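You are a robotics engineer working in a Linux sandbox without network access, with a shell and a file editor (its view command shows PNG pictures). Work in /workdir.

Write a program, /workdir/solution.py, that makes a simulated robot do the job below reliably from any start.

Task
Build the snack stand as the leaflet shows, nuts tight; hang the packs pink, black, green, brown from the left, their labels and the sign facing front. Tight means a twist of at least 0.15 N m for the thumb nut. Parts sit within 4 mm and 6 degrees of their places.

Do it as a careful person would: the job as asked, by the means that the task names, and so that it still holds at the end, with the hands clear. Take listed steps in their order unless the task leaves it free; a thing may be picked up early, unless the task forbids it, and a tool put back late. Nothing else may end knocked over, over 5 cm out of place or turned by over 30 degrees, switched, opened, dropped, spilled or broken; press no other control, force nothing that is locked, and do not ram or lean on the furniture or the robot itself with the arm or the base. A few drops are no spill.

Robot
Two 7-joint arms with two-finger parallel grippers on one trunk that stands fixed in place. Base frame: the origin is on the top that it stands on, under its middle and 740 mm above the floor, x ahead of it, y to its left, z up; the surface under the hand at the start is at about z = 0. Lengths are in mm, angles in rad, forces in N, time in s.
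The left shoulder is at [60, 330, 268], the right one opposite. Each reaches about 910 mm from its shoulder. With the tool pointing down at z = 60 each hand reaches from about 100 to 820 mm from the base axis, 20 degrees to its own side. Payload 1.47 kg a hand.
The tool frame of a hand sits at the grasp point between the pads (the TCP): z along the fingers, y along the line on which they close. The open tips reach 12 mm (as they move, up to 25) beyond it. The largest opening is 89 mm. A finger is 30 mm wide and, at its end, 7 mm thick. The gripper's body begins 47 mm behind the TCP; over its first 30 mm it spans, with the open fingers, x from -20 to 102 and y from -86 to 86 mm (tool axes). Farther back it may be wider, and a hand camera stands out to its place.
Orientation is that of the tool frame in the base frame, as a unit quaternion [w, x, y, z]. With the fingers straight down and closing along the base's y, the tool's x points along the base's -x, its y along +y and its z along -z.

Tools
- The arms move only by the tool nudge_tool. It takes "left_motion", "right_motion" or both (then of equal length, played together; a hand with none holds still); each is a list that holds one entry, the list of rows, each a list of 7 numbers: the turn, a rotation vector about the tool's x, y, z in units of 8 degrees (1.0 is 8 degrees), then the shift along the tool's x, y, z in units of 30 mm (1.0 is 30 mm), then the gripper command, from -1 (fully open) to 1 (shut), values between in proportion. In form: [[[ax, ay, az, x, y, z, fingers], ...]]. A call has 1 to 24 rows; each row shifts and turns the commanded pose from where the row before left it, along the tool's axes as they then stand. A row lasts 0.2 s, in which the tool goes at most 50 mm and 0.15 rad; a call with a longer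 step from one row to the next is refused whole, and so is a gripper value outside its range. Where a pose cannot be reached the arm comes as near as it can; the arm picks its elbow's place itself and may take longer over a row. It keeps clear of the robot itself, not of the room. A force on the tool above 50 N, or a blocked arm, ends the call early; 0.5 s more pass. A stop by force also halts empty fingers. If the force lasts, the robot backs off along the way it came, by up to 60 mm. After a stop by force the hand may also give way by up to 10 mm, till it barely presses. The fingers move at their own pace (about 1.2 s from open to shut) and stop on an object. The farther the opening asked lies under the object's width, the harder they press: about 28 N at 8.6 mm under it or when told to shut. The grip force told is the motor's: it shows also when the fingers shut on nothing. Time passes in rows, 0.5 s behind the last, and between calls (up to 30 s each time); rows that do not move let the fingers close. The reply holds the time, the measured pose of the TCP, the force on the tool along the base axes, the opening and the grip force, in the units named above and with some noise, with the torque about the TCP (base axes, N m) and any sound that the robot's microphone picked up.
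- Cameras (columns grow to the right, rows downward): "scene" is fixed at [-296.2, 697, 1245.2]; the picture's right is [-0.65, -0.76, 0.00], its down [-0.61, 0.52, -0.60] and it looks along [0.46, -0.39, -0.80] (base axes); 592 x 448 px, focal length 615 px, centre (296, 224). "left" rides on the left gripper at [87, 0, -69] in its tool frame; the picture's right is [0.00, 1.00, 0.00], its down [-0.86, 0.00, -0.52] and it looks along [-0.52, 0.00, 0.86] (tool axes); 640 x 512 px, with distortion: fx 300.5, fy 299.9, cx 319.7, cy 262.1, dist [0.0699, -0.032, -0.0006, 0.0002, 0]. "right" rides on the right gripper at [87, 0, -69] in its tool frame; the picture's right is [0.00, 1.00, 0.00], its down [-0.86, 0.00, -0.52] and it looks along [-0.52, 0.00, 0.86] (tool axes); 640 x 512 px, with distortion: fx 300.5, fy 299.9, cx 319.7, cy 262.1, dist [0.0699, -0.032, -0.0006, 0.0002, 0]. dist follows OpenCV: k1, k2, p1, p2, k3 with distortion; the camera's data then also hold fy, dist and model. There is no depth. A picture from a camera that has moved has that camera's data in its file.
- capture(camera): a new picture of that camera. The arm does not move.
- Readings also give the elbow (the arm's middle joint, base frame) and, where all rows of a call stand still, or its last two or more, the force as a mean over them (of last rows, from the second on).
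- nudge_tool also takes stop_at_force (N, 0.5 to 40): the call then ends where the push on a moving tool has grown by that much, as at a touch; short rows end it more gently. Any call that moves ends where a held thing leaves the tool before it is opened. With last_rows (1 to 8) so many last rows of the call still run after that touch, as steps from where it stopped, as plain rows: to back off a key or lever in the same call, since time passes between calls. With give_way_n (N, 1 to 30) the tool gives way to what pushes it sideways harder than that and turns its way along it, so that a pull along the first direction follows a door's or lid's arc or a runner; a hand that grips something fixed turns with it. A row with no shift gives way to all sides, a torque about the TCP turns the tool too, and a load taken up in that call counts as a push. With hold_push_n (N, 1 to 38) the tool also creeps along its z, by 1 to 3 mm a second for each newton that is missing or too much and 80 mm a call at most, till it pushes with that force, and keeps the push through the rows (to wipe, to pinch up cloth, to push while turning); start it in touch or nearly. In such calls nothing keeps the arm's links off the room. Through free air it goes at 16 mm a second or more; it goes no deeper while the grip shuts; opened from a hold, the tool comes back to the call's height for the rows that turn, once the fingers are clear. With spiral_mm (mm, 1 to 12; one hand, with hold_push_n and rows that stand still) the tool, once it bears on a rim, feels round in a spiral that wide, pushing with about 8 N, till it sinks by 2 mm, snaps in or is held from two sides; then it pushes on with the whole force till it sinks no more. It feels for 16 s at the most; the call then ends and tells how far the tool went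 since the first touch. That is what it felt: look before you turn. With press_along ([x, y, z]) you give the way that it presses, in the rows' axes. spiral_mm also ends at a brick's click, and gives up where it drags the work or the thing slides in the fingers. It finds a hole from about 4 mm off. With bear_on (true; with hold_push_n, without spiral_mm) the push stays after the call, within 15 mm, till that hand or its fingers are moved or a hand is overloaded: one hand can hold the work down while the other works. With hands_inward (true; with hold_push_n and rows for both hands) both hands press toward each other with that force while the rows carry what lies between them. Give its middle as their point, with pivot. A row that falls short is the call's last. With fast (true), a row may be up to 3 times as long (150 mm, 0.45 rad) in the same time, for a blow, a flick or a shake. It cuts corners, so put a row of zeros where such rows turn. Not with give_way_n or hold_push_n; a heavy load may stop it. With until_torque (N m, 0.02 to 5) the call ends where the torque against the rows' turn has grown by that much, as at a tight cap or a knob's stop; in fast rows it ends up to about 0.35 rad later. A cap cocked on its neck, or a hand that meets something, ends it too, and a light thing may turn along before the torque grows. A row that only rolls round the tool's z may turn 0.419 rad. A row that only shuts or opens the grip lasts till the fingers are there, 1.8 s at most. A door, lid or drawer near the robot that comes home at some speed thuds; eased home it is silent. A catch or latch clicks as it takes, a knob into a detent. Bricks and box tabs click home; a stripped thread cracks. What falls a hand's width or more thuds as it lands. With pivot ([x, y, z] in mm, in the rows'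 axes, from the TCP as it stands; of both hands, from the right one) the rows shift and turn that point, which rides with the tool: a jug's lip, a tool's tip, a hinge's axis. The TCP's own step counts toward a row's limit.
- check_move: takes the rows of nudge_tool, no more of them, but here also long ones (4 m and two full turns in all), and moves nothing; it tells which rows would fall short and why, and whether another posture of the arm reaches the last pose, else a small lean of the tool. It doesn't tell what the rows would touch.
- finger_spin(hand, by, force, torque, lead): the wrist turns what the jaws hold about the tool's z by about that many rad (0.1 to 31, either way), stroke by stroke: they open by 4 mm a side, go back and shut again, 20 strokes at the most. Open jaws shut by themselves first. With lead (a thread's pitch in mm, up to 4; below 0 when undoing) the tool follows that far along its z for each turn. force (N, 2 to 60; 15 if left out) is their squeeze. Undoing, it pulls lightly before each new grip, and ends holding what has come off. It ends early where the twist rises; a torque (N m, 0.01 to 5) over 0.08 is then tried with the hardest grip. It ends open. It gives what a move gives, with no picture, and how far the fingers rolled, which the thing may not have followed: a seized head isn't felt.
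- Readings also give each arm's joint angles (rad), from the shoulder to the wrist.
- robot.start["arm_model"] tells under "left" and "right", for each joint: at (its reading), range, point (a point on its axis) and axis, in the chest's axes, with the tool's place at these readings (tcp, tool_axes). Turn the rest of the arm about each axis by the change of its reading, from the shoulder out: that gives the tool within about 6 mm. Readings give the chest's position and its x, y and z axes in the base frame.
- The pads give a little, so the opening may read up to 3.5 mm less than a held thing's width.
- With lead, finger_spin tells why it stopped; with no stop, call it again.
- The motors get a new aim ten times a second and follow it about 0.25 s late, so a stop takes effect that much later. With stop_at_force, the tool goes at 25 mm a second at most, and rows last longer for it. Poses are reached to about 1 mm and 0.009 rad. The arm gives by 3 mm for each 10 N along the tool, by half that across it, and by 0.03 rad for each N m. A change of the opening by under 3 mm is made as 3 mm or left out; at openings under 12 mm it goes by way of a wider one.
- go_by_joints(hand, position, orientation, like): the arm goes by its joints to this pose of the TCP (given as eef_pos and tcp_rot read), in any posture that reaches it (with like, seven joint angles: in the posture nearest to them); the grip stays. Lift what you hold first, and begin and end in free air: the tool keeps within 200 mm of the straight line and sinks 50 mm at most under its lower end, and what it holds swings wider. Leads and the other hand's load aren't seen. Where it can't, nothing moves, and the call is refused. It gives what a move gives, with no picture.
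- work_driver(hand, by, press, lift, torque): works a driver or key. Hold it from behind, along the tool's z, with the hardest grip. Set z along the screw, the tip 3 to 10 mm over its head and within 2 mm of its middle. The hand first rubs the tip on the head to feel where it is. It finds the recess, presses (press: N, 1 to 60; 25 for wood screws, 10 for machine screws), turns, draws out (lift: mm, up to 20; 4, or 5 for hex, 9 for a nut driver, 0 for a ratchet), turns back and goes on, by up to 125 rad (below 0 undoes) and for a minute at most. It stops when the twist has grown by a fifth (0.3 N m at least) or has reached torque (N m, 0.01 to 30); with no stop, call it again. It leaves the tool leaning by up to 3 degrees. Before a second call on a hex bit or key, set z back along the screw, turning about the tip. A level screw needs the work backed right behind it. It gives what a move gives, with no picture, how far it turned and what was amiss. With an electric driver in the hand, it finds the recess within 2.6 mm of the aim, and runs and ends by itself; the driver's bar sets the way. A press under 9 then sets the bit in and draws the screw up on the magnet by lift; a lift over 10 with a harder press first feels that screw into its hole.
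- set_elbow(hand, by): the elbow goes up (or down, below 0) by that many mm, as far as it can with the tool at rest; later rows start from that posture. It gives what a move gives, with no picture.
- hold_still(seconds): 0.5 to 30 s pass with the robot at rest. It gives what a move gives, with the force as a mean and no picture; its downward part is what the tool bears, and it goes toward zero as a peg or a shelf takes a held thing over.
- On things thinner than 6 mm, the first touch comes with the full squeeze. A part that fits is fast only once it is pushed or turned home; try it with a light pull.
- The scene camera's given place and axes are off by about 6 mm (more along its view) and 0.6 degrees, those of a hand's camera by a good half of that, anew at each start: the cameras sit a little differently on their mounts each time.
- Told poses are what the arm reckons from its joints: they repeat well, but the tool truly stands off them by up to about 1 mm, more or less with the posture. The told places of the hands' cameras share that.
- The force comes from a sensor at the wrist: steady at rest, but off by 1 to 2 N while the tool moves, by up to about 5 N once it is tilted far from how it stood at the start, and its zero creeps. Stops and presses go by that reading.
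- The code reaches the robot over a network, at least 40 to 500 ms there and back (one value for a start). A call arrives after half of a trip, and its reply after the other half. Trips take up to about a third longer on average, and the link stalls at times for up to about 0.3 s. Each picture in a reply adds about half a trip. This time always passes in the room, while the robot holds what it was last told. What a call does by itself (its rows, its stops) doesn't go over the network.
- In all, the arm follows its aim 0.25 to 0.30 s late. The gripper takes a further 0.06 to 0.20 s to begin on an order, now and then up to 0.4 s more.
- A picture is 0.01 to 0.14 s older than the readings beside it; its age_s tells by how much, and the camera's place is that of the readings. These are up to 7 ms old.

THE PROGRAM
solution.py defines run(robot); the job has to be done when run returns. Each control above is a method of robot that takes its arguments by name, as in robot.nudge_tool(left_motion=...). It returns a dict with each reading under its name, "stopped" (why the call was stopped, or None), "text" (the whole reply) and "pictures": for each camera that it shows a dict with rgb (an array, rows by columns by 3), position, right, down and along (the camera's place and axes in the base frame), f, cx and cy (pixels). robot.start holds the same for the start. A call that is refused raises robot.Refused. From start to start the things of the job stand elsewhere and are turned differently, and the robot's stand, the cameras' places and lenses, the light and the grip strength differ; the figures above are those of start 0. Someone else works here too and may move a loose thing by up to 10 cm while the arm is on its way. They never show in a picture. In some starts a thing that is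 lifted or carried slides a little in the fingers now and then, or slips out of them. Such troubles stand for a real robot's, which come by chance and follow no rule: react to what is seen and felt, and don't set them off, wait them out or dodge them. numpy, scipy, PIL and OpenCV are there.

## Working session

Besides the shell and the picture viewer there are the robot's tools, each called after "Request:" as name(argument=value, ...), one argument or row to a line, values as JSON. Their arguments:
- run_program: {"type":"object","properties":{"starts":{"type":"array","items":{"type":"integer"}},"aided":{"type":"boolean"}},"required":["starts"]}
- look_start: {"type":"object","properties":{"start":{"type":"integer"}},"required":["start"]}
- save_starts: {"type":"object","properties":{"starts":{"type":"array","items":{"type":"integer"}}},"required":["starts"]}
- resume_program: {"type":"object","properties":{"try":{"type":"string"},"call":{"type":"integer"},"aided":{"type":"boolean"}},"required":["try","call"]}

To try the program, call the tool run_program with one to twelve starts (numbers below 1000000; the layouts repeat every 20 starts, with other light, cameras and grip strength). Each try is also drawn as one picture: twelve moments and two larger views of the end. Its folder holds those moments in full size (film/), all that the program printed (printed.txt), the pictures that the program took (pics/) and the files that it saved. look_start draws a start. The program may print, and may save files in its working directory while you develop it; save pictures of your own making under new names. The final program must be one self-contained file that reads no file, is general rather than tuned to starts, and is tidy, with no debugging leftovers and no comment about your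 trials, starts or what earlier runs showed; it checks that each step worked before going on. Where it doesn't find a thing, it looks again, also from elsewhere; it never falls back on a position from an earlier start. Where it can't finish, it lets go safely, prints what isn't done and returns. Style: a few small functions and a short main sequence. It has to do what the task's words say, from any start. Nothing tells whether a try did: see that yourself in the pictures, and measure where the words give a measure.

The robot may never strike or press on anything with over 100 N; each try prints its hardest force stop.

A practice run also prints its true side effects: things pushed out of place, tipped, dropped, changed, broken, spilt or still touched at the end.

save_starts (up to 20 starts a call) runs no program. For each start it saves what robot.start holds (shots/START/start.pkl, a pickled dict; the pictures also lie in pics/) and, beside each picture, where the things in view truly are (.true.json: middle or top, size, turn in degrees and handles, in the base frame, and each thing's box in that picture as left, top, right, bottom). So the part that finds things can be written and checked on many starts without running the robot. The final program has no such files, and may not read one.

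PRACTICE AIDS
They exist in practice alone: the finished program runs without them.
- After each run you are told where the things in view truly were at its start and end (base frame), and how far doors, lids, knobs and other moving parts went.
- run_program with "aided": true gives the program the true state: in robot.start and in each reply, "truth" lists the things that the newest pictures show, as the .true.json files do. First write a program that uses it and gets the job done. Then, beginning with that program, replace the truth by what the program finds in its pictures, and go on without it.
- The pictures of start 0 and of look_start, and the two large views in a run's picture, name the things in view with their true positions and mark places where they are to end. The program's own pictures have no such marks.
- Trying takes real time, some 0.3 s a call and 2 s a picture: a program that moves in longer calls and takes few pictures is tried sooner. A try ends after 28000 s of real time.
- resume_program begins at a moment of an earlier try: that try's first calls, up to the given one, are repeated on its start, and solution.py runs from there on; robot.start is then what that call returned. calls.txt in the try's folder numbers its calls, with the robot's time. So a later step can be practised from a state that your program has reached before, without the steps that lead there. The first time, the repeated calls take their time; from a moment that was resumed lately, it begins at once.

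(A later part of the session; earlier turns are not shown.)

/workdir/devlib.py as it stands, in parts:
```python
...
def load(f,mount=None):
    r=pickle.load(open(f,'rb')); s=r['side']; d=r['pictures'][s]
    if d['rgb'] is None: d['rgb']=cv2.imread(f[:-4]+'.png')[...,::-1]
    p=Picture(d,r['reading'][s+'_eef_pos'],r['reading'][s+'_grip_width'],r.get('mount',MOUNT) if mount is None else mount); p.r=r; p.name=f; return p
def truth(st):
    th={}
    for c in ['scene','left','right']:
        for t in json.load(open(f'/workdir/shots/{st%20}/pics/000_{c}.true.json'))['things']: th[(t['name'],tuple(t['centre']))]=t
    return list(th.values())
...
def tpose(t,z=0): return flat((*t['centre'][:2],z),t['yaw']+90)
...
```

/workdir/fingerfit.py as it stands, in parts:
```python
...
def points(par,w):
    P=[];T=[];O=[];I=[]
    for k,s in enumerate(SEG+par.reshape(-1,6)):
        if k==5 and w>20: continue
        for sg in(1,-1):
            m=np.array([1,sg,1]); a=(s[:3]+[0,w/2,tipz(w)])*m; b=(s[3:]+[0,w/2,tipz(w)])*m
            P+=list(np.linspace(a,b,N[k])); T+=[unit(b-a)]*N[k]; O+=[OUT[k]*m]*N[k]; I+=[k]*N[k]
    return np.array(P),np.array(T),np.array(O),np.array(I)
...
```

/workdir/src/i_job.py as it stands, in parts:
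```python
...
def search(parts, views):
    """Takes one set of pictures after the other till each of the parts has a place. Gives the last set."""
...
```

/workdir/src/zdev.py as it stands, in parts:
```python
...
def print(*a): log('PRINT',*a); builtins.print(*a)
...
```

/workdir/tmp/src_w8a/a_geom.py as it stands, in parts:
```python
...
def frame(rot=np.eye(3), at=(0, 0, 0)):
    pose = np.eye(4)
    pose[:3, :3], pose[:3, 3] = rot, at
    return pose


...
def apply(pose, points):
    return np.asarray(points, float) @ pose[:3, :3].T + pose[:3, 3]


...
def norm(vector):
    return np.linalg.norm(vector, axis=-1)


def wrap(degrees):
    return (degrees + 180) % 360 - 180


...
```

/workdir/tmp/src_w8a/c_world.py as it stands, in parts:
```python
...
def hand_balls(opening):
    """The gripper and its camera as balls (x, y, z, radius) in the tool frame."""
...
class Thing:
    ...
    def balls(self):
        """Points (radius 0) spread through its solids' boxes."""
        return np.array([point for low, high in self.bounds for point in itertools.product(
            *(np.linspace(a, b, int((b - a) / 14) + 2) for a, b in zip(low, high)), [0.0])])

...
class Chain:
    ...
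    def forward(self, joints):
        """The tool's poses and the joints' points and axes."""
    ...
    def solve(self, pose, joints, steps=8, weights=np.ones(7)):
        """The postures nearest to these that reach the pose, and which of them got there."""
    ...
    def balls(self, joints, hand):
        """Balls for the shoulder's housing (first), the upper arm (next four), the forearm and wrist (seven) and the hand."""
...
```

```bash
cd /workdir; cat > tmp/t.py <<'E'
from devlib import *
import re
job=Job(D_R) if 0 else None
import devlib
job=Job(devlib._R); a=job.left
acc,ref=[],[]
for f in sorted(glob.glob('runs/0[23]*_start*/log.txt')):
    w=30
    st=int(re.search(r'start(\d+)',f)[1])
    for l in open(f):
        m=re.findall(r'\[([^\]]*)\]',l)
        mw=re.search(r' l \w+ t[\d.]+ p.* w([\d.]+)/',l)
        if mw: w=float(mw[1])
        try:
            if 'REFUSED go_by' in l:
                p=np.array(m[0].split(),float); q=np.array(m[1].split(),float)
                if q[3]>2.7: ref.append((st,p,q,w))
            elif ' l go_by' in l:
                p=np.array(m[0].split(),float); z=np.array(m[1].split(),float); q=np.array(m[4].split(),float)
                if len(q)==7 and q[3]>2.75:
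                    yaw=float(re.search(r' y(-?[\d.]+) z',l)[1]); zz=np.r_[z,-np.sqrt(1-z@z)]
                    T0=a.chain.forward(q[None])[0][0]
                    v=np.cross(T0[:3,2],zz); T=frame(Rotation.from_rotvec(v).as_matrix()@T0[:3,:3],p)
                    q=a.chain.solve(T,[q])[0][0]
                    acc.append((st,p,q,w))
        except Exception as e: pass
def feat(p,q,w):
    b=a.chain.balls(q[None],hand_balls(w))[0]
    h=b[9:]; col=norm(h[:,:2]-a.chain.points[0][:2])-h[:,3]
    bands=[col[(h[:,2]>z0)&(h[:,2]<=z1)].min(initial=999) for z0,z1 in((-99,120),(120,200),(200,330))]
    hous=(norm(h[:,:3]-b[0,:3])-h[:,3]-b[0,3]).min()
    up=(cdist(h[:,:3],b[1:3,:3])-h[:,3:]-b[1:3,3]).min()
    el=b[4,:3]
    return np.r_[bands,hous,up],el
seen=set()
for name,L in(('REF',ref),('acc',acc)):
    rows=[]
    for st,p,q,w in L:
        k=(name,*np.round(p/4),*np.round(q/0.3))
        if k in seen: continue
        seen.add(k); F,el=feat(p,q,w)
        if name=='REF' or F[:3].min()<103 or F[3]<25: rows.append((F[:3].min(),f"{name} {st} {p.round()} w{w:.0f} {q.round(2)} col{F[:3].round()} hous {F[3]:.0f} up {F[4]:.0f} el{el.round()}"))
    for r in sorted(rows)[:45]: print(r[1])
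print(a.chain.points[0])
print([t['centre'] for t in truth(10) if 'nut' in t['name']])
print(sorted(round(float(norm(np.array(t['centre'][:2])-(60,330)))) for s in range(20) for t in truth(s) if 'nut' in t['name']))
E
./py tmp/t.py | sed -E 's/\[ +/[/g; s/ +/ /g'
```

```text
REF 170 [173. 326. 98.] w36 [1.23 -1.39 -1.06 2.98 -0.83 1.83 0.56] col[81. 94. 88.] hous 113 up 112 el[8. 613. 346.]
REF 170 [173. 329. 98.] w36 [0.87 -1.53 -1.18 2.97 -0.81 1.8 1.11] col[82. 97. 89.] hous 111 up 114 el[-91. 584. 300.]
REF 170 [176. 332. 105.] w36 [1.16 -1.35 -1.01 2.97 -0.79 1.81 0.52] col[83. 96. 90.] hous 113 up 114 el[-11. 604. 359.]
REF 148 [177. 237. 164.] w35 [-0.53 -1.86 0.61 3.03 0.78 2.01 1.17] col[999. 98. 84.] hous -33 up 81 el[-178. 156. 226.]
REF 170 [174. 339. 104.] w35 [0.78 -1.63 -1.18 2.96 -0.82 1.86 1.21] col[85. 98. 90.] hous 109 up 116 el[-115. 571. 271.]
REF 170 [173. 329. 98.] w36 [0.93 -1.67 -1.23 2.95 -0.86 1.9 1.19] col[85. 100. 91.] hous 114 up 118 el[-76. 595. 256.]
REF 148 [165. 214. 204.] w35 [-0.3 -1.61 0.51 2.89 0.65 1.9 1.36] col[999. 129. 91.] hous -23 up 96 el[-214. 218. 302.]
REF 148 [165. 209. 218.] w35 [-0.19 -1.51 0.47 2.85 0.59 1.83 1.45] col[999. 133. 95.] hous -17 up 107 el[-220. 252. 332.]
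REF 148 [165. 206. 225.] w35 [-0.16 -1.47 0.46 2.83 0.57 1.82 1.47] col[999. 133. 96.] hous -15 up 109 el[-220. 261. 344.]
REF 147 [182. 398. 98.] w36 [-1.87 -1.33 1.02 2.98 0.93 1.83 -0.17] col[107. 98. 116.] hous 7 up 112 el[185. 77. 364.]
REF 147 [182. 398. 98.] w36 [-1.89 -1.36 1.03 2.98 0.94 1.85 -0.19] col[107. 99. 115.] hous 6 up 112 el[191. 77. 356.]
REF 129 [193. 125. 256.] w89 [-0.26 -1.68 0.52 2.83 0.96 1.79 2.04] col[999. 999. 106.] hous -9 up 116 el[-220. 228. 281.]
REF 174 [226. 319. 98.] w23 [-0.59 -1.17 1.01 2.99 0.69 1.34 1.84] col[139. 124. 111.] hous 12 up 110 el[-130. 149. 408.]
REF 151 [188. 222. 194.] w36 [-0.25 -1.56 0.63 2.89 0.64 1.76 -0.1 ] col[999. 139. 112.] hous -3 up 123 el[-216. 227. 314.]
REF 151 [187. 219. 223.] w36 [-0.25 -1.47 0.68 2.75 0.53 1.78 -1.6 ] col[999. 147. 126.] hous -0 up 123 el[-210. 227. 338.]
REF 151 [187. 219. 223.] w36 [-0.32 -1.53 0.69 2.74 0.56 1.82 -1.67] col[999. 159. 126.] hous -2 up 118 el[-206. 206. 320.]
REF 120 [233. 255. 98.] w36 [-0.59 -1.17 0.9 3.01 0.94 1.44 -2.76] col[155. 126. 141.] hous 14 up 107 el[-131. 153. 412.]
REF 151 [246. 242. 98.] w24 [-0.54 -1.48 1.11 2.98 1.09 1.56 -0.63] col[187. 146. 146.] hous 10 up 112 el[-164. 140. 318.]
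REF 148 [182. 157. 113.] w36 [0.3 -1.1 0.79 3.02 0.74 1.17 -1.06] col[185. 172. 150.] hous 18 up 105 el[-185. 366. 434.]
REF 148 [187. 158. 98.] w36 [0.17 -1.12 0.93 3.02 0.9 1.19 -0.95] col[190. 151. 151.] hous 9 up 105 el[-194. 331. 424.]
REF 125 [272. 292. 98.] w25 [-0.61 -1.12 0.94 3.01 0.91 1.2 1.07] col[181. 151. 159.] hous 11 up 107 el[-121. 152. 423.]
REF 148 [187. 158. 98.] w36 [0.15 -1.14 0.95 3.01 0.92 1.22 -0.97] col[191. 152. 152.] hous 11 up 107 el[-197. 325. 418.]
REF 168 [187. 157. 98.] w36 [0.14 -1.13 0.96 3. 0.91 1.22 0.44] col[175. 154. 162.] hous 13 up 109 el[-196. 322. 420.]
REF 168 [187. 157. 98.] w36 [0.16 -1.11 0.94 3. 0.89 1.19 0.46] col[186. 156. 164.] hous 14 up 109 el[-192. 327. 426.]
acc 143 [223. 371. 163.] w89 [-0.41 -1.25 -0.05 3.05 0.12 1.34 1.48] col[999. 102. 79.] hous 47 up 99 el[-180. 227. 411.]
acc 169 [191. 331. 150.] w24 [0.89 -1.54 -0.57 3.04 -0.62 1.78 -0.29] col[999. 80. 84.] hous 88 up 102 el[-101. 575. 320.]
acc 174 [186. 307. 164.] w35 [0.12 -1.25 0.02 3.02 0.03 1.52 0.12] col[999. 106. 80.] hous 39 up 105 el[-200. 360. 411.]
acc 146 [196. 298. 99.] w36 [1.48 -1.19 -1.03 2.93 -0.83 1.7 -2.8 ] col[105. 108. 81.] hous 107 up 91 el[81. 595. 403.]
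acc 129 [190. 393. 160.] w24 [0.71 -1.79 -0.6 3.03 -0.75 1.97 -0.95] col[999. 95. 81.] hous 93 up 88 el[-145. 545. 246.]
acc 160 [230. 251. 160.] w20 [1.23 -1.56 -0.62 3.05 -0.76 1.57 -1.93] col[999. 152. 81.] hous 74 up 100 el[-11. 615. 315.]
acc 125 [186. 355. 166.] w36 [-0.19 -1.23 0.03 3.01 0. 1.52 -0.18] col[999. 107. 82.] hous 47 up 107 el[-194. 280. 414.]
acc 130 [188. 284. 164.] w24 [0.51 -1.34 0.07 3.05 -0.07 1.5 -1.01] col[999. 97. 82.] hous 51 up 99 el[-181. 459. 386.]
acc 177 [208. 292. 163.] w36 [0.71 -1.6 -0.62 3.05 -0.5 1.58 2.19] col[999. 98. 83.] hous 84 up 99 el[-144. 544. 301.]
acc 166 [250. 260. 162.] w20 [0.91 -1.34 -0.48 3.05 -0.6 1.32 -2.32] col[999. 173. 84.] hous 72 up 100 el[-91. 561. 380.]
acc 173 [188. 273. 164.] w35 [0.61 -1.28 0.03 3.04 -0.1 1.48 -0.98] col[999. 97. 84.] hous 57 up 102 el[-160. 480. 401.]
acc 146 [195. 298. 95.] w26 [1.48 -1.23 -1.04 2.95 -0.86 1.71 -2.85] col[108. 105. 84.] hous 112 up 92 el[80. 600. 392.]
acc 125 [186. 291. 226.] w24 [0.21 -1.19 0.01 2.82 0.04 1.66 0.22] col[999. 999. 84.] hous 53 up 122 el[-187. 382. 426.]
acc 169 [192. 332. 150.] w24 [-0.09 -1.22 -0.01 3.05 0.04 1.46 0.31] col[999. 108. 85.] hous 44 up 99 el[-197. 308. 417.]
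acc 171 [187. 219. 164.] w36 [1.88 -1.8 -0.66 3.01 -0.85 1.94 -1.44] col[999. 128. 85.] hous 84 up 107 el[181. 601. 240.]
acc 151 [184. 284. 164.] w20 [0.3 -1.22 -0.02 3.01 0.02 1.5 0.3 ] col[999. 109. 85.] hous 44 up 107 el[-186. 407. 418.]
acc 125 [187. 291. 167.] w24 [0.22 -1.21 0.01 3. 0.04 1.51 0.22] col[999. 109. 85.] hous 42 up 109 el[-190. 386. 420.]
acc 174 [184. 244. 164.] w20 [1.21 -1.8 -0.66 3.07 -0.61 1.72 2.69] col[999. 103. 86.] hous 84 up 97 el[-14. 617. 242.]
acc 151 [187. 220. 163.] w36 [1.58 -1.62 -0.56 3.05 -0.72 1.69 -1.65] col[999. 123. 86.] hous 70 up 100 el[91. 624. 298.]
acc 167 [182. 390. 163.] w36 [-0.62 -1.31 -0.05 3.04 0.08 1.5 0.87] col[999. 95. 86.] hous 39 up 101 el[-160. 175. 395.]
acc 170 [178. 336. 110.] w36 [1.02 -1.2 -0.89 2.98 -0.7 1.69 0.4 ] col[86. 99. 93.] hous 111 up 113 el[-42. 574. 405.]
acc 173 [162. 367. 98.] w36 [0.53 -1.41 -1.12 2.98 -0.77 1.74 0.73] col[86. 90. 88.] hous 107 up 112 el[-163. 515. 337.]
acc 166 [251. 260. 162.] w36 [0.89 -1.33 -0.48 3.05 -0.59 1.31 -2.28] col[999. 171. 87.] hous 73 up 100 el[-93. 558. 384.]
acc 170 [175. 346. 109.] w35 [0.71 -1.52 -1.11 2.96 -0.76 1.78 1.1 ] col[87. 101. 91.] hous 108 up 116 el[-130. 556. 307.]
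acc 161 [193. 308. 164.] w20 [0.12 -1.2 0.01 3. 0.03 1.49 0.11] col[999. 113. 87.] hous 45 up 108 el[-192. 359. 424.]
acc 160 [158. 397. 98.] w36 [0.29 -1.01 -0.8 3. -0.61 1.5 0.29] col[87. 95. 102.] hous 113 up 108 el[-148. 431. 456.]
acc 147 [269. 359. 183.] w34 [0.32 -1.29 -0.44 2.99 -0.47 1.28 -2.91] col[999. 191. 87.] hous 84 up 111 el[-187. 436. 396.]
acc 170 [170. 249. 204.] w89 [1.12 -0.96 -0.07 2.81 -0.25 1.67 -0.36] col[999. 88. 89.] hous 60 up 129 el[-28. 521. 478.]
acc 169 [194. 312. 226.] w24 [0.1 -1.17 -0. 2.82 0.02 1.65 0.11] col[999. 999. 88.] hous 59 up 125 el[-188. 356. 430.]
acc 169 [194. 312. 226.] w24 [0.1 -1.17 -0.01 2.82 0.02 1.65 0.1 ] col[999. 999. 88.] hous 59 up 125 el[-189. 356. 429.]
acc 169 [194. 390. 207.] w89 [-0.99 -0.97 0.09 2.82 0.31 1.65 0.6 ] col[999. 96. 88.] hous 45 up 127 el[-53. 150. 476.]
acc 169 [194. 312. 167.] w24 [0.11 -1.19 -0. 2.99 0.02 1.49 0.11] col[999. 115. 89.] hous 47 up 110 el[-191. 357. 426.]
acc 143 [224. 370. 163.] w89 [-0.09 -1.15 0.05 3.01 -0.1 1.34 -1.17] col[999. 105. 89.] hous 53 up 106 el[-185. 304. 435.]
acc 147 [182. 390. 163.] w20 [-0.62 -1.31 -0.05 3.05 0.08 1.5 0.87] col[999. 100. 89.] hous 38 up 100 el[-161. 174. 393.]
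acc 125 [253. 399. 169.] w32 [-0.42 -1.22 0.01 3.06 0.08 1.16 2.7 ] col[999. 175. 89.] hous 63 up 98 el[-175. 225. 419.]
acc 130 [189. 285. 164.] w24 [0.3 -1.19 -0.03 3. 0.02 1.48 0.29] col[999. 113. 89.] hous 48 up 109 el[-181. 405. 426.]
acc 161 [197. 240. 98.] w36 [1.67 -1.44 -1.04 2.99 -0.97 1.7 -2.83] col[134. 89. 118.] hous 120 up 100 el[133. 611. 334.]
acc 169 [195. 312. 165.] w24 [0.11 -1.18 -0. 3. 0.02 1.48 0.1 ] col[999. 116. 90.] hous 48 up 109 el[-190. 357. 427.]
acc 147 [183. 390. 163.] w20 [-0.4 -1.2 0.03 3.01 -0.03 1.48 -0.39] col[999. 112. 90.] hous 61 up 108 el[-174. 230. 423.]
acc 146 [194. 301. 164.] w20 [0.19 -1.18 -0.03 3. 0.01 1.48 0.19] col[999. 116. 90.] hous 50 up 109 el[-187. 379. 427.]
acc 151 [244. 242. 172.] w34 [0.57 -1.21 -0.03 3.04 -0.13 1.18 -2.63] col[999. 176. 90.] hous 46 up 101 el[-154. 469. 421.]
acc 112 [258. 290. 98.] w36 [1.22 -1.59 -1.14 2.98 -1.13 1.67 -2.1 ] col[183. 91. 143.] hous 119 up 112 el[4. 622. 283.]
acc 170 [182. 344. 121.] w36 [0.98 -1.21 -0.87 2.95 -0.68 1.72 0.42] col[91. 99. 97.] hous 112 up 119 el[-52. 571. 402.]
acc 177 [209. 291. 163.] w36 [0.9 -1.3 -0.38 3. -0.47 1.55 -0.69] col[999. 109. 91.] hous 90 up 108 el[-92. 554. 392.]
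acc 174 [185. 386. 204.] w35 [-1.01 -1.02 0.08 2.84 0.3 1.67 0.58] col[999. 105. 91.] hous 39 up 132 el[-55. 139. 465.]
[59.87 329.92 267.9 ]
[[170.0, 328.0, 10.0], [187.0, 285.0, 10.0]]
[105, 110, 118, 127, 128, 130, 133, 134, 135, 136, 137, 140, 144, 144, 151, 152, 153, 154, 161, 167, 178, 179, 182, 183, 186, 187, 187, 189, 193, 193, 199, 203, 208, 215, 217, 246, 256, 278, 317]
```

```bash
cd /workdir
cat > tmp/t.py <<'E'
from devlib import *
for run in (160,167,168,177,162,171):
    fs=sorted(glob.glob(f'runs/033_start{run}/[0-9][0-9][0-9]?.pkl'))
    th={}
    for f in fs[-14:]:
        r=pickle.load(open(f,'rb'))
        names={}
        for t in r.get('truth') or []: names.setdefault(t['name'],[]).append(t)
        for n,l in names.items():
            if len(l)>=len(th.get(n,[])): th[n]=l
    base=[l for n,l in th.items() if 'stand base' in n][0][0]; B=tpose(base)
    print(run,os.path.basename(fs[-1]),base['centre'],base['yaw'])
    for n,l in th.items():
        if any(k in n for k in('post','notched','nut','hook','stand sign','pack','bag')):
            print('   ',n[:14],*[f"{apply(inv(B),t['centre']).round(1)} y{wrap(t['yaw']-base['yaw']):.0f} t{t['tilt']}" for t in l])
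E
./py tmp/t.py | sed -E 's/\[ +/[/g; s/ +/ /g'; W=200 ./lg 033_start160 "-- step 15" 50
```

```text
160 527r.pkl [226.0, -6.0, 18.0] -98.0
 post [22.9 189. 103. ] y-66 t0 [19.7 -190.1 103. ] y-97 t0
 notched rail [27.4 -1.2 193. ] y-1 t0
 stand sign [40.6 -1.4 231. ] y-1 t2
 hook [-0.9 42.3 195. ] y-1 t3 [-3. -129.7 195. ] y-1 t3 [-1.9 -43.7 195. ] y-1 t3 [0.1 128.3 195. ] y-1 t3
 pink wafer han [-1.8 128. 123. ] y0 t1
 spiral biscuit [-2.9 42. 123. ] y-1 t1
 green wafer ha [-4.1 -43. 123. ] y0 t1
 chocolate wafe [-5. -130. 123.] y-1 t1
 thumb nut [19.7 -190.1 192. ] y-154 t0 [22.9 189. 192. ] y39 t0
167 513r.pkl [243.0, -12.0, 18.0] -94.0
 post [19.8 189.8 103. ] y-87 t0 [22.3 -189.9 103. ] y-81 t0
 notched rail [28.1 -0. 193. ] y0 t0
 stand sign [44.2 -0.9 231. ] y0 t2
 hook [-0.9 42. 195. ] y0 t3 [-0.9 -44.2 195. ] y0 t3 [-1.9 128.2 195. ] y0 t3 [0. -129.3 195. ] y0 t3
 pink wafer han [-2.9 128.1 123. ] y0 t1
 spiral biscuit [-3. 42.9 123. ] y0 t1
 green wafer ha [-2. -43.2 123. ] y1 t1
 chocolate wafe [-0. -128.3 123. ] y0 t1
 thumb nut [22.3 -189.9 192. ] y135 t0 [19.8 189.8 192. ] y-17 t0
168 491r.pkl [243.0, -132.0, 18.0] -92.0
 post [21.4 189.9 103. ] y-88 t0 [21.6 -189.4 103. ] y-120 t0
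 notched rail [28. -0. 193.] y0 t0
 stand sign [40. -0.6 231. ] y0 t4
 hook [-0.5 43. 195. ] y0 t3 [-0.5 129.1 195. ] y0 t3 [-1.5 -42.1 195. ] y0 t3 [-1.5 -129.1 195. ] y0 t3
 pink wafer han [-3.5 129. 123. ] y0 t1
 spiral biscuit [-3.5 42.9 123. ] y1 t1
 green wafer ha [-3.5 -42.1 123. ] y0 t1
 chocolate wafe [-1.5 -129.1 123. ] y0 t1
 thumb nut [21.6 -189.4 192. ] y-6 t0 [21.4 189.9 192. ] y-3 t0
177 509r.pkl [274.0, -76.0, 18.0] -93.0
 post [23.1 189.5 103. ] y-75 t0 [19.9 -189.2 103. ] y-84 t0
 notched rail [27.1 -0.6 193. ] y-1 t0
 stand sign [41.2 -1.8 231. ] y-1 t1
 hook [-3.2 -129.3 195. ] y-1 t3 [0.3 128.2 195. ] y-1 t3 [-1.7 -44.1 195. ] y-1 t3 [-1.3 43. 195. ] y-1 t3
 pink wafer han [-2.7 128. 123. ] y0 t1
 spiral biscuit [-4.2 42.8 123. ] y0 t1
 green wafer ha [-4.7 -43.3 123. ] y0 t1
 chocolate wafe [-3.3 -128.3 123. ] y-1 t1
 thumb nut [18.9 -189.3 192. ] y93 t0 [23.1 189.5 192. ] y-64 t0
162 692r.pkl [281.0, -133.0, 18.0] -88.0
 post [21.6 189.4 103. ] y-87 t0 [21.4 -190.9 103. ] y-101 t0
 notched rail [28. 0. 193.] y0 t0
 stand sign [41. -0.4 231. ] y0 t3
 hook [-0.5 -42. 195. ] y0 t3 [-0.5 129.1 195. ] y0 t3 [-0.5 43. 195. ] y0 t3 [-0.5 -129.1 195. ] y0 t3
 pink wafer han [-4.5 129.2 123. ] y0 t1
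 spiral biscuit [-3.5 44.1 123. ] y0 t1
 green wafer ha [-3.5 -41.9 123. ] y0 t1
 chocolate wafe [-1.5 -129. 123. ] y0 t1
 thumb nut [21.4 -190.9 192. ] y15 t0 [20.6 189.4 192. ] y122 t0
171 668r.pkl [221.0, -70.0, 18.0] -91.0
 post [21.7 189.4 103. ] y-90 t0 [22.3 -189.6 103. ] y-86 t0
 notched rail [28. 0.5 193. ] y0 t0
 stand sign [40. 0.7 231. ] y0 t4
 hook [-0.3 129. 195. ] y0 t3 [-0.8 43. 195. ] y0 t3 [-1.2 -43. 195. ] y0 t3 [-1.7 -129.1 195. ] y0 t3
 pink wafer han [-2.3 129. 123. ] y0 t1
 spiral biscuit [-3.7 42.9 123. ] y2 t1
 green wafer ha [-3.2 -43.1 123. ] y0 t1
 chocolate wafe [-2.7 -129.1 123. ] y0 t1
 thumb nut [21.7 189.4 192. ] y76 t0 [22.3 -189.6 192. ] y-24 t0
-- step 15 set_sign
 #491 l go_by t1129.6 p[317. -66. 383.4] y-172.5 z[-0.517 -0.038] w14.4/0 F[-0.2 -2. -0.3] [0.6 0.3 0.2 1.3 0.4 1.9 1.] 
 #492 l go_by t1130.6 p[290.3 -22.1 407.8] y-169.7 z[-0.476 -0.053] w14.4/0 F[-0.2 -1.8 -0.7] [0.6 0.1 0.2 1.5 0.4 1.9 1.] 
 #493 l go_by t1131.5 p[310.5 24.7 413.3] y-164.4 z[-0.391 -0.072] w14.4/0 F[-0.3 -1.7 -0.1] [0.5 -0. 0.2 1.6 0.3 1.9 1.] 
 #494 l go_by t1132.5 p[271.5 67.5 421.6] y-163.9 z[-0.381 -0.068] w14.4/0 F[-0.6 -1.9 -0.2] [0.5 -0.2 0.1 1.7 0.3 1.9 1.] 
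 #495 l go_by t1133.6 p[282.7 143.5 517.3] y-158.2 z[-0.31 -0.071] w14.4/0 F[-0.3 -1.4 0.3] [0.3 -0.2 0.1 1.4 0.3 2.2 0.9] 
 #496 l go_by t1134.6 p[300.4 213. 561.3] y-144.7 z[-0.176 -0.045] w14.4/0 F[-0.6 -1.1 0.2] [0.1 -0.2 0.1 1.2 0.2 2.3 1.] 
 #497 l go_by t1136.6 p[160. 330.1 600.1] y-120.0 z[0.002 0.001] w14.4/0 F[0. -1. 0.5] [-0. -0.6 0. 1.3 0. 2.4 1.] 
 #498 r go_by t1138.8 p[160. -330.5 599.3] y120.2 z[-0.001 0.005] w14.1/0 F[-1. 0.5 0.] [0.4 -0.7 -0.1 1.3 -0.1 2.5 1.3] 
 #499 l nudge1 t1139.6 p[160. 330. 600.1] y-120.0 z[0.002 0.001] w14.4/0 F[0. -0.9 0.6] M[0.15 0.01 0.] 
 #500 l go_by t1141.1 p[292.7 298.6 560.7] y-113.3 z[0.008 0.003] w14.4/0 F[-0.1 -1.2 0.4] [0.1 -0.5 0. 1.5 -0. 2.1 1.3] 
 #501 l go_by t1142.0 p[278.2 276.1 540.8] y-112.7 z[0.009 0.004] w14.4/0 F[0. -0.8 0.5] [0.1 -0.6 0.1 1.6 0. 2.1 1.4] 
 #502 l go_by t1144.1 p[386.3 182. 427.1] y-105.1 z[0.017 -0.002] w14.4/0 F[0. -0.7 0.4] [0.4 -0.4 0.1 1.8 0. 1.7 1.7] 
 #503 l go_by t1145.7 p[457.1 59.5 206.2] y-94.8 z[0.03 0.] w14.4/0 F[0. -0.3 0.7] [0.5 0. 0.1 2.1 -0. 1. 2.1] 
 #504 l go_by t1146.8 p[457.3 59.6 146.9] y-94.6 z[0.032 -0.003] w14.4/0 F[0.2 -0.5 0.6] [0.5 0.1 0.1 2.2 -0. 0.8 2.1] 
 #505 r nudge1 t1147.6 p[160.3 -330.1 599.3] y120.2 z[-0.001 0.003] w14.1/0 F[-0.9 0.5 -0.1] M[0. -0.13 0.01] 
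 #506 r go_by t1150.4 p[440.5 -130.2 146.6] y85.2 z[0.028 -0.004] w14.1/0 F[-1.1 0.5 0.3] [0.4 -0. 0.1 2.3 -0. 0.8 2.2] 
 #507 picture 507l
 * sign check [452.3 -36. 5.1] y-4.9 z[-0.04 0.003] 0.74 [0.17 0.008 0.025 0.049 -0.537 0.045]
 #508 picture 508r
 * sign check [450.3 -34.9 5.1] y-5.1 z[-0.021 0.003] 0.75 [-2.003 0.902 0.077 -0.102 1.107 -0.2]
 #509 l nudge4 t1152.8 p[456.3 58.5 126.9] y-94.7 z[0.042 -0.002] w14.4/0 F[-0.1 -0.7 0.3] M[0.12 -0.01 0.01] saf6 
 #509 r nudge4 t1152.8 p[440.2 -128.9 126.2] y85.1 z[0.02 -0.004] w14.1/0 F[-1. 0.8 0.1] M[-0.06 -0.13 0.01] saf6 
 #510 l nudge9 t1155.2 p[456.8 59. 100.9] y-94.7 z[0.042 -0.002] w14.4/0 F[-0.4 -0.7 0.5] M[0.12 -0.05 0.01] saf6 
 #510 r nudge9 t1155.2 p[439.8 -129.2 100.8] y85.1 z[0.017 -0.004] w14.1/0 F[-0.4 0. 0.3] M[0.07 -0.07 0.01] saf6 
 #511 l nudge1 t1156.4 p[456.7 59.1 100.9] y-94.8 z[0.041 -0.] w3.6/18 F[-0.5 -0.7 0.5] M[0.16 0.05 -0.06] 
 #511 r nudge1 t1156.4 p[440.1 -129.3 100.7] y85.1 z[0.022 -0.004] w3.6/19 F[-0.2 0. 0.4] M[0.08 -0.13 -0.03] 
 #512 l nudge8 t1158.6 p[456.5 58.9 133.3] y-94.9 z[0.038 -0.] w3.6/19 F[-0.8 -0.1 0.2] M[0.17 0.06 -0.04] 
 #512 r nudge8 t1158.6 p[439.4 -129.4 133.1] y84.9 z[0.021 -0.005] w3.6/18 F[0.1 0.1 -0.4] M[-0.11 -0.15 -0.09] 
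 #513 l nudge9 t1161.0 p[456. 59.1 312.] y-95.0 z[0.038 0.005] w3.6/19 F[-0.6 0. -0.2] M[0.32 0.06 -0.05] 
 #513 r nudge9 t1161.0 p[439.2 -129.1 311.7] y84.9 z[0.021 -0.008] w3.6/18 F[-0.6 0.1 0.3] M[-0.17 -0.22 -0.06] 
 #514 l nudge1 t1161.8 p[456.7 58.3 315.8] y-95.0 z[0.038 0.005] w3.6/19 F[-0.7 -0.4 0.] M[0.33 0.02 -0.04] 
 #514 r nudge1 t1161.8 p[439.8 -129.6 315.4] y84.9 z[0.022 -0.009] w3.6/18 F[-0.3 0.2 -0.3] M[-0.19 -0.17 -0.05] 
 #515 l nudge8 t1163.9 p[314.9 76. 315.5] y-98.9 z[-0.006 -0.005] w3.6/19 F[-0.9 -0.6 0.4] M[0.32 0.03 0.01] 
 #515 r nudge8 t1163.9 p[285.2 -110.8 315.2] y81.2 z[-0.025 0.002] w3.6/18 F[-0.2 0.4 -0.7] M[-0.22 -0.15 -0.09] 
 #516 picture 516l
 * sign in hand [298.9 -18.1 219.9] y-9.0 z[0.013 -0.001] 0.87 [-0.363 0.127 -0.873 0.451 -0.034 0.268]
 * rail check [247.4 -9.4 177.2] y-8.8 z[-0.011 0.002] 0.83 [-0.763 0.845 -0.054 -0.005 -0.907 -0.065]
 #517 picture 517r
 * sign in hand [298.2 -17.9 218.6] y-9.0 z[0.016 0.008] 0.89 [0.204 0.376 -0.955 0.569 0.497 0.123]
 * rail check [246.7 -9.7 177.3] y-8.7 z[-0.013 0.002] 0.79 [-0.613 -0.395 0.041 -0.004 -0.097 0.06]
 * rims [291.952 146.612 207.171] [242.991 -172.084 207.171] 322.44
 #518 l nudge2 t1165.5 p[282. 81.3 313.2] y-98.8 z[0.002 -0.033] w3.6/18 F[-1.4 -0.1 0.3] M[0.1 0.01 -0.01] 
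 #518 r nudge2 t1165.5 p[252.9 -105.3 318.3] y81.4 z[-0.012 -0.026] w3.6/18 F[0.3 -0.1 -0.4] M[0.02 -0.15 -0.17] 
 #519 l nudge18 t1169.7 p[282.5 81.4 295.8] y-98.6 z[0.001 -0.038] w3.6/18 F[-1.6 1.4 1.1] M[-0.01 0.05 -0.02] saf3.5 
 #519 r nudge18 t1169.7 p[253.2 -105.6 301.7] y81.4 z[-0.014 -0.03] w3.6/19 F[0.8 -1.2 2.2] M[-0.17 -0.19 -0.17] saf3.5 
 * enter -1.94
 #520 l nudge1 t1170.6 p[282.4 83.8 296.5] y-98.8 z[0. -0.031] w3.6/18 F[-1.3 1.8 0.1] M[0.14 0.05 -0.05] 
 #520 r nudge1 t1170.6 p[253.4 -103.1 301.4] y81.2 z[-0.013 -0.025] w3.6/18 F[0.2 -2.1 0.3] M[0.04 -0.2 -0.18] 
 #521 l nudge11 t1173.4 p[282.5 83.3 286.5] y-98.8 z[0.002 -0.03] w3.6/18 F[-1.1 0.1 0.1] M[0.19 0.07 -0.03] saf3.5 
```

```bash
cd /workdir; cat tmp/rw.py; cat > tmp/t.py <<'E'
from devlib import *
import re
C=np.array([-21.9,0,15.3])
for run in sorted(glob.glob('runs/03[23]_start*')):
    L=open(run+'/log.txt').read().split('\n'); out=[]
    for i,l in enumerate(L):
        m=re.search(r'\* hook check (.*?\]) y(\S+) z(\[.*?\]) (\S+) ',l)
        if m and 'picture' in L[i-1] and 'nudge' in L[i+1] and 'saf' not in L[i+1] and 'stop_at' in L[i+1]:
            n=int(re.search(r'#(\d+)',L[i-1])[1]); r=pickle.load(open(glob.glob(f'{run}/{n:03d}?.pkl')[0],'rb'))
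            at=np.array(m[1][1:-1].split(),float)
            hs=[p for name,p,g in r['things'] if name=='hook' and p is not None]; H=min(hs,key=lambda p:norm(p[:3,3]-at))
            if H[2,3]>150: continue
            c=apply(H,C); ts=[t for t in r['truth'] if 'hook' in t['name']]
            t=min(ts,key=lambda t:norm(t['centre']-c))
            nxt=[x for x in L[i:i+22] if 'in hand' in x or 'slid?' in x]
            sc=[re.search(r'\] (\d\.\d+) \[',x)[1] for x in nxt]
            out.append(f"{n}: c{c.round()} err{(c-t['centre']).round(1)} tilt {np.degrees(np.arccos(H[2,2])):.0f}/{t['tilt']} sc{m[4]} hand{sc}")
    print(run); print(*['   '+o for o in out],sep='\n')
E
./py tmp/t.py | sed -E 's/\[ +/[/g; s/ +/ /g'
```

```text
from devlib import *
def surveyset(run):
    ns=sorted(int(os.path.basename(f)[:3]) for f in glob.glob(f'/workdir/runs/{run}/[0-9][0-9][0-9]?.pkl'))
    job=state(run,'s0'); P=[loadj(run,n) for n in ns[:8]]
    P=[p for p in P if p.opening>50][:6]
    for p in P: p.pose=p.tool@getattr(job,p.r['side']).mount
    return job,P
if __name__=='__main__':
  for run in sorted(r.split('/')[-2] for r in glob.glob('/workdir/runs/03[23]_*/state_s0.pkl')):
    job,P=surveyset(run); T=[t for p in P for t in p.r['truth'] if 'notched' in t['name']][0]
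    true=tpose(T,14)@shift(-6); rail=Job(_R).rail if False else job.rail
    out=[]
    for way in BOTH_WAYS:
        pose,score=fit(rail,true@way,P,LEVEL); out.append(f"{score:.2f}")
    g=[s for s in rail.spots(P)]; g3=rail.spots(P,0.3)
    res=[]
    for spot in (g or g3):
        for way in rail.ways:
            pose,sc=best_fit(rail,[spot@way],P,LEVEL); res.append(f"{sc:.2f}{untwist(inv(true)@pose)[[0,1,5]].round(1)}")
    print(run,out,len(g),len(g3),*res,flush=True)
runs/032_start141

runs/032_start142
 246: c[300. 143. 26.] err[-0.1 0.3 -0.9] tilt 0/0 sc0.72 hand['0.53', '0.51']
 280: c[375. 142. 26.] err[0.1 -0. -0.5] tilt 1/1 sc0.63 hand['0.4', '0.42']
 311: c[415. 251. 16.] err[-0.1 0.5 -0.3] tilt 1/0 sc0.74 hand['0.54', '0.57']
 342: c[501. 127. 15.] err[-0.8 -0.3 -0.8] tilt 1/0 sc0.59 hand['0.47', '0.53']
runs/032_start143
 235: c[312. 246. 26.] err[0.8 0.5 -0.9] tilt 0/0 sc0.64 hand['0.54', '0.57']
 277: c[386. 255. 26.] err[-0. 0.4 -0.8] tilt 1/0 sc0.69 hand['0.6', '0.61']
 308: c[378. 319. 26.] err[0.1 0.9 -0.7] tilt 1/0 sc0.61 hand['0.43', '0.44']
 342: c[202. 369. 8.] err[0.5 0.4 -0.8] tilt 90/90 sc0.76 hand['0.28', '0.34']
 365: c[465. 320. 45.] err[-0.2 0.1 -0.6] tilt 0/0 sc0.72 hand['0.69', '0.7']
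runs/032_start146

runs/032_start147
 230: c[250. 357. 27.] err[-0.3 0.3 -0.3] tilt 2/0 sc0.77 hand['0.6', '0.62']
runs/032_start148
 233: c[327. 168. 26.] err[0.7 -0.2 -1.2] tilt 1/0 sc0.66 hand['0.5', '0.52']
 262: c[251. 162. 26.] err[0.4 0.3 -1.1] tilt 0/0 sc0.74 hand['0.63', '0.61']
 299: c[295. 249. 19.] err[-0.2 -0.3 -0.8] tilt 1/0 sc0.68 hand['0.46', '0.48']
 338: c[363. 275. 20.] err[-0. -0.2 -0.2] tilt 1/0 sc0.57 hand['0.52', '0.59']
runs/032_start149
 232: c[282. 358. 19.] err[0.7 0.2 -1. ] tilt 2/0 sc0.77 hand['0.65', '0.63']
 264: c[349. 283. 26.] err[0.7 0.2 -0.2] tilt 1/1 sc0.68 hand['0.67', '0.67']
 301: c[402. 316. 13.] err[1.3 -1.1 0.2] tilt 92/90 sc0.75 hand['0.52', '0.53']
 322: c[457. 315. 39.] err[0.2 -1. -0.4] tilt 92/90 sc0.5 hand['0.61', '0.64']
 354: c[274. 291. 26.] err[1.1 0.1 -0.8] tilt 1/0 sc0.74 hand['0.73']
runs/032_start151
 241: c[251. 264. 20.] err[-0.4 0.5 -0.4] tilt 1/0 sc0.69 hand['0.55', '0.56']
 275: c[284. 186. 15.] err[-0.2 1. -0.7] tilt 0/0 sc0.67 hand['0.55', '0.58']
 313: c[323. 293. 26.] err[0.2 -0.1 -1. ] tilt 1/0 sc0.61 hand['0.35', '0.46']
 338: c[397. 362. 30.] err[-0.4 -0.7 -0.3] tilt 88/90 sc0.71 hand['0.22', '0.21']
runs/032_start152
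 242: c[314. 288. 26.] err[0.2 0.3 -1.2] tilt 2/0 sc0.7 hand['0.59', '0.6']
 276: c[389. 286. 26.] err[0.8 0.6 -1.1] tilt 1/0 sc0.61 hand['0.49', '0.51']
 301: c[391. 349. 26.] err[0.8 0.4 -0.1] tilt 0/0 sc0.66 hand['0.72']
 326: c[315. 352. 26.] err[0.2 0.2 -0.8] tilt 1/0 sc0.72 hand['0.37', '0.5']
runs/032_start154

runs/033_start160
 242: c[379. 287. 19.] err[-0.1 1.6 -1.1] tilt 2/0 sc0.59 hand['0.6', '0.61']
 268: c[256. 378. 25.] err[0.7 0.3 -1.6] tilt 2/0 sc0.64 hand['0.47', '0.52']
 297: c[324. 371. 19.] err[0.2 -0.2 -0.7] tilt 1/0 sc0.65 hand['0.33', '0.46']
 328: c[341. 254. 29.] err[1.1 0.1 -0.7] tilt 90/90 sc0.75 hand['0.52', '0.53']
 350: c[414. 336. 60.] err[0.2 -0.8 -0.2] tilt 88/90 sc0.82 hand['0.24', '0.22']
 373: c[397. 329. 45.] err[1. 0.7 -0.9] tilt 2/0 sc0.62 hand['0.48', '0.56']
runs/033_start161
 309: c[256. 312. 27.] err[0.2 0.1 -0.4] tilt 1/0 sc0.68 hand['0.52', '0.55']
 338: c[261. 248. 26.] err[0.7 0.2 0.4] tilt 1/0 sc0.61 hand['0.39', '0.46']
 373: c[366. 368. 30.] err[-0.2 -1.5 -0.5] tilt 89/90 sc0.77 hand['0.25', '0.24']
 397: c[410. 271. 45.] err[0.2 0. -0.9] tilt 1/0 sc0.65 hand['0.51', '0.52']
 422: c[394. 175. 15.] err[-0.2 0.6 -0.8] tilt 1/0 sc0.62 hand['0.56', '0.67']
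runs/033_start162
 250: c[300. 143. 26.] err[0.1 -0.3 -1.1] tilt 0/0 sc0.67 hand['0.69', '0.68']
 277: c[375. 141. 25.] err[0.1 -0.7 -0.6] tilt 2/1 sc0.72 hand['0.64', '0.65']
 308: c[415. 250. 15.] err[0.3 -0.3 -0.5] tilt 0/0 sc0.59 hand['0.54', '0.56']
 334: c[501. 126. 15.] err[-1. -1. -0.8] tilt 1/0 sc0.59 hand['0.49', '0.57']
runs/033_start166
 274: c[333. 289. 27.] err[0. 0.3 -0.5] tilt 1/0 sc0.58 hand['0.6', '0.61']
 299: c[258. 304. 26.] err[0.5 -0.3 -0.5] tilt 1/0 sc0.68 hand['0.65', '0.64']
 331: c[344. 352. 26.] err[0. 0.3 -0.7] tilt 1/0 sc0.65 hand['0.63', '0.69']
 368: c[269. 367. 27.] err[0.5 -0.4 -0.5] tilt 1/0 sc0.75 hand['0.69', '0.67']
runs/033_start167
 241: c[325. 357. 26.] err[0.4 0.4 -1.3] tilt 1/0 sc0.72 hand['0.48', '0.5']
 266: c[250. 357. 26.] err[0.3 -0. -0.2] tilt 1/2 sc0.66 hand['0.42', '0.48']
 293: c[313. 264. 19.] err[0.3 -0.2 -0.8] tilt 1/0 sc0.75 hand['0.58', '0.6']
 318: c[433. 245. 15.] err[0.9 0.4 -0.8] tilt 1/0 sc0.55 hand['0.69', '0.69']
runs/033_start168
 233: c[252. 162. 26.] err[1.1 -0.3 -0.9] tilt 1/0 sc0.72 hand['0.62', '0.64']
 264: c[295. 248. 19.] err[0.1 -0.7 -0.9] tilt 1/0 sc0.64 hand['0.51', '0.72']
 295: c[363. 274. 20.] err[-0.2 -0.9 0.3] tilt 2/0 sc0.55 hand['0.55', '0.57']
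 329: c[327. 167. 26.] err[0.5 -0.7 -1. ] tilt 1/0 sc0.67 hand['0.73']
runs/033_start169
 234: c[281. 359. 19.] err[0.4 1. -0.8] tilt 1/0 sc0.67 hand[]
 282: c[348. 284. 26.] err[0.3 0.8 -0.2] tilt 1/1 sc0.69 hand['0.47', '0.49']
 308: c[402. 316. 13.] err[0.8 0.3 0.3] tilt 92/90 sc0.79 hand['0.62', '0.63']
 370: c[274. 292. 26.] err[0.5 0.3 -1. ] tilt 0/0 sc0.67 hand['0.59', '0.57']
 454: c[459. 313. 39.] err[-0.2 -0.7 0.2] tilt 93/90 sc0.55 hand['0.62', '0.66']
 579: c[195. 310. 35.] err[1.1 -1.3 0.7] tilt 95/90 sc0.68 hand['0.6', '0.65']
 605: c[441. 305. 60.] err[0.9 -0.2 -0.5] tilt 89/90 sc0.53 hand['0.14', '0.17']
runs/033_start170

runs/033_start171
 243: c[250. 263. 20.] err[-0.7 0.2 -0.4] tilt 1/0 sc0.71 hand['0.62', '0.63']
 271: c[284. 186. 16.] err[0.2 -0.1 -0.4] tilt 2/0 sc0.69 hand['0.68', '0.69']
 297: c[323. 293. 26.] err[0.4 -0.1 -0.7] tilt 2/0 sc0.68 hand['0.62', '0.71']
 322: c[397. 362. 30.] err[-0.4 -0.6 -0.1] tilt 88/90 sc0.62 hand[]
 368: c[389. 439. 9.] err[-2. 0.1 -0.5] tilt 92/90 sc0.75 hand['0.4', '0.45']
 390: c[412. 290. 45.] err[-1.1 -0.5 -0.6] tilt 1/0 sc0.78 hand['0.44', '0.56']
runs/033_start173
 232: c[325. 293. 26.] err[-0.2 -0.1 -1.1] tilt 0/0 sc0.58 hand['0.46', '0.48']
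 261: c[346. 240. 9.] err[-0.4 0.5 0.3] tilt 93/90 sc0.8 hand['0.36', '0.45']
 285: c[389. 323. 39.] err[0.2 -0.8 0. ] tilt 93/90 sc0.53 hand['0.52', '0.68']
runs/033_start174
 253: c[240. 336. 19.] err[-1.1 -0.2 -1. ] tilt 2/0 sc0.77 hand['0.68', '0.59']
 282: c[312. 366. 9.] err[-0. -1.3 0. ] tilt 93/90 sc0.82 hand['0.31', '0.39']
 304: c[390. 274. 45.] err[-0.1 -0.3 -0.7] tilt 0/0 sc0.64 hand['0.55', '0.52']
 331: c[325. 243. 26.] err[0. -0.4 -0.9] tilt 1/0 sc0.6 hand['0.62', '0.62']
 365: c[269. 202. 15.] err[0.1 0.6 -0.7] tilt 0/0 sc0.71 hand['0.51', '0.64']
runs/033_start177
 240: c[302. 238. 26.] err[0.7 -1. -0.5] tilt 1/0 sc0.73 hand['0.7']
 266: c[484. 340. 15.] err[-0.4 -0.7 -0.8] tilt 0/0 sc0.59 hand['0.74']
 303: c[377. 301. 27.] err[0.4 -0.7 -0.3] tilt 1/0 sc0.68 hand['0.63', '0.6']
 329: c[407. 214. 23.] err[0.1 -0.8 -0.2] tilt 15/16 sc0.61 hand['0.67', '0.7']
```

```bash
cd /workdir; W=200 ./lg 033_start174 "-- step 11" 36; ls runs/033_start174/*.png | tail -5
```

```text
-- step 11 set_pack
 #419 l go_by t1106.7 p[159.5 330.1 600.7] y-119.9 z[0. -0.004] w23.9/0 F[-0.4 0.3 -0.1] [-0. -0.6 0. 1.3 0. 2.5 1.] 
 #420 r nudge1 t1108.2 p[159.6 -330.2 600.4] y119.9 z[0.004 -0.] w20.3/0 F[-0.5 -0.1 -0.4] M[0.02 -0.07 -0.01] 
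 #421 r go_by t1110.8 p[301.5 -444.2 196.9] y75.5 z[0.002 0.001] w20.3/0 F[-0.3 0.1 -0.3] [-0.5 -0.7 0. 2.7 0. 1.1 1.4] 
 #422 picture 422r
 * pink pack check [307.8 -419.9 134.8] y-14.2 z[-0.004 -0.001] 0.75 [-0.152 -0.071 -0.014 0.048 -0.219 0.48]
 #423 r nudge5 t1113.1 p[301.7 -444. 177.] y76.0 z[0.003 -0.] w20.3/0 F[-0.4 0.1 -0.4] M[0. -0.04 0.] saf6 
 #424 r nudge9 t1115.7 p[301.9 -443.8 152.4] y76.0 z[0.004 0.001] w20.3/0 F[-0.5 0. -0.1] M[0. -0.06 0.] saf6 
 #425 r nudge1 t1117.2 p[301.8 -443.8 152.2] y76.0 z[0.004 0.001] w2.1/24 F[-0.5 -0.1 -0.1] M[0.04 -0.03 0.] 
 #426 r nudge17 t1121.4 p[301.4 -444.1 317.1] y76.0 z[0.003 -0.] w2.1/24 F[-0.7 0.1 -0.8] M[0. -0.09 -0.01] 
 #427 r go_by t1125.5 p[316. -186.1 256.5] y-86.9 z[0.001 -0.001] w2.1/24 F[-0.3 0. -0.7] [0.5 -0.6 -0. 2.5 -0. 1.3 -1.1] 
 #428 r nudge11 t1128.5 p[293.8 -188. 211.4] y-87.0 z[0.004 -0.001] w2.1/24 F[-0.4 0.1 -0.5] M[0. -0.05 0.] saf3 
 #429 l nudge1 t1130.0 p[160.7 329.8 600.1] y-120.1 z[-0.003 -0.002] w14.1/0 F[-0.6 0.4 -0.2] M[-0.05 -0.07 0.] 
 #430 l go_by t1132.8 p[235.5 230.2 615.5] y-129.5 z[-0.06 -0.097] w14.1/0 F[-0.4 0.4 -0.4] [0.2 -0.4 0.1 1.1 0.2 2.4 1.3] 
 #431 l go_by t1134.5 p[287.6 59.1 459.1] y-142.5 z[-0.243 -0.229] w14.1/0 F[-0.4 0.3 -0.8] [0.8 -0.3 -0.1 1.7 0.3 1.8 1.4] 
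 #432 l go_by t1136.2 p[394.2 -50.7 410.4] y-149.6 z[-0.448 -0.308] w14.1/0 F[-0.3 0.2 -1.4] [0.6 0.3 -0.1 1.3 0.6 1.8 1.2] 
 #433 l go_by t1137.5 p[388.5 -132.3 395.5] y-150.2 z[-0.533 -0.311] w14.1/0 F[-0.2 0.2 -1.8] [0.7 0.5 0. 1. 0.6 1.9 1.3] 
 #434 l go_by t1138.8 p[404.9 -149.2 360.8] y-149.8 z[-0.542 -0.312] w14.1/0 F[-0.6 0.2 -1.7] [0.7 0.6 0. 0.9 0.6 1.8 1.3] 
 #435 picture 435l
 * pink pack in hand [295.4 -212.1 194.7] y-177.2 z[-0.014 0.014] 0.66 [0.785 -0.018 -0.353 -0.614 -0.763 0.269]
 * pink pack slid? [296.4 -211.6 195.9] y-177.6 z[-0.067 -0.013] 0.73 [0.796 0.251 -2.147 -3.706 0.66 0.681]
 * hook check [233.9 -216.3 180.] y-176.9 z[-0.003 0.001] 0.0 [-0. -0. 0. -0. -0. 0.]
PRINT pink pack: the hook is not where it was
 #436 l nudge13 t1143.3 p[403.5 -148.3 415.4] y-149.9 z[-0.541 -0.314] w14.1/0 F[-0.3 0. -1.5] M[-0.11 0.13 0.] saf10 left hand out of reach, approached as far as the arm can: row 13 (row 13: the arm 
 * re-based [2.784 -2.122 5.014 -0.06 0.193 -0.084]
 #437 r nudge12 t1146.5 p[294.4 -187.8 255.7] y-87.0 z[0.004 -0.001] w2.1/24 F[-0.5 -0.1 -0.6] M[0.03 -0.06 0.] saf12 
 #438 l go_by t1148.3 p[391.8 -114.9 421.5] y-149.2 z[-0.483 -0.283] w14.1/0 F[-0.2 0.1 -1.3] [0.7 0.5 0. 0.9 0.6 1.9 1.4] 
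 #439 l go_by t1149.7 p[395.6 -22.2 415.7] y-148.6 z[-0.45 -0.27] w14.1/0 F[-0.4 0.3 -1.5] [0.6 0.2 -0. 1.3 0.5 1.9 1.2] 
 #440 l go_by t1151.4 p[343.6 60. 403.] y-144.1 z[-0.303 -0.17] w14.1/0 F[-0.3 0.3 -0.9] [0.6 -0.2 -0. 1.7 0.3 1.7 1.2] 
 #441 l go_by t1154.0 p[159.8 330.2 600.4] y-119.9 z[-0.001 0.002] w14.1/0 F[-0.6 0.6 -0.3] [0.4 -0.7 -0.1 1.3 -0.1 2.5 1.3] 
 #442 r go_by t1155.2 p[316. -187.4 256.1] y-86.8 z[-0.009 0.017] w2.1/24 F[-0.5 -0.3 -0.5] [0.5 -0.6 -0. 2.5 0. 1.3 -1.1] 
 #443 r nudge11 t1158.3 p[293.9 -188.7 211.8] y-86.8 z[-0.007 0.01] w2.1/24 F[-0.6 0. -0.2] M[0.02 -0.08 0.] saf3 
 #444 l nudge1 t1159.3 p[159.7 330.2 600.4] y-119.9 z[-0.001 0.002] w14.1/0 F[-0.4 0.6 -0.3] M[-0.07 -0.05 -0.01] 
 #445 l go_by t1161.2 p[109.5 324.2 572.5] y-119.9 z[0.001 0.003] w14.1/0 F[-0.8 0.9 -0.1] [0.4 -0.8 -0. 1.5 -0. 2.5 1.4] 
 #446 l go_by t1163.0 p[304.2 70.2 508.5] y-142.2 z[-0.247 -0.151] w14.1/0 F[-0.5 0.3 -1.1] [0.5 -0.2 0.1 1.4 0.3 2. 1.4] 
 #447 l go_by t1164.3 p[197.4 33.6 501.2] y-144.1 z[-0.295 -0.182] w14.1/0 F[-0.4 0.4 -1.1] [0.7 -0.4 0.1 1.6 0.4 1.9 1.5] 
runs/033_start174/501r.png
runs/033_start174/503r.png
runs/033_start174/506r.png
runs/033_start174/509r.png
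runs/033_start174/film.png
```

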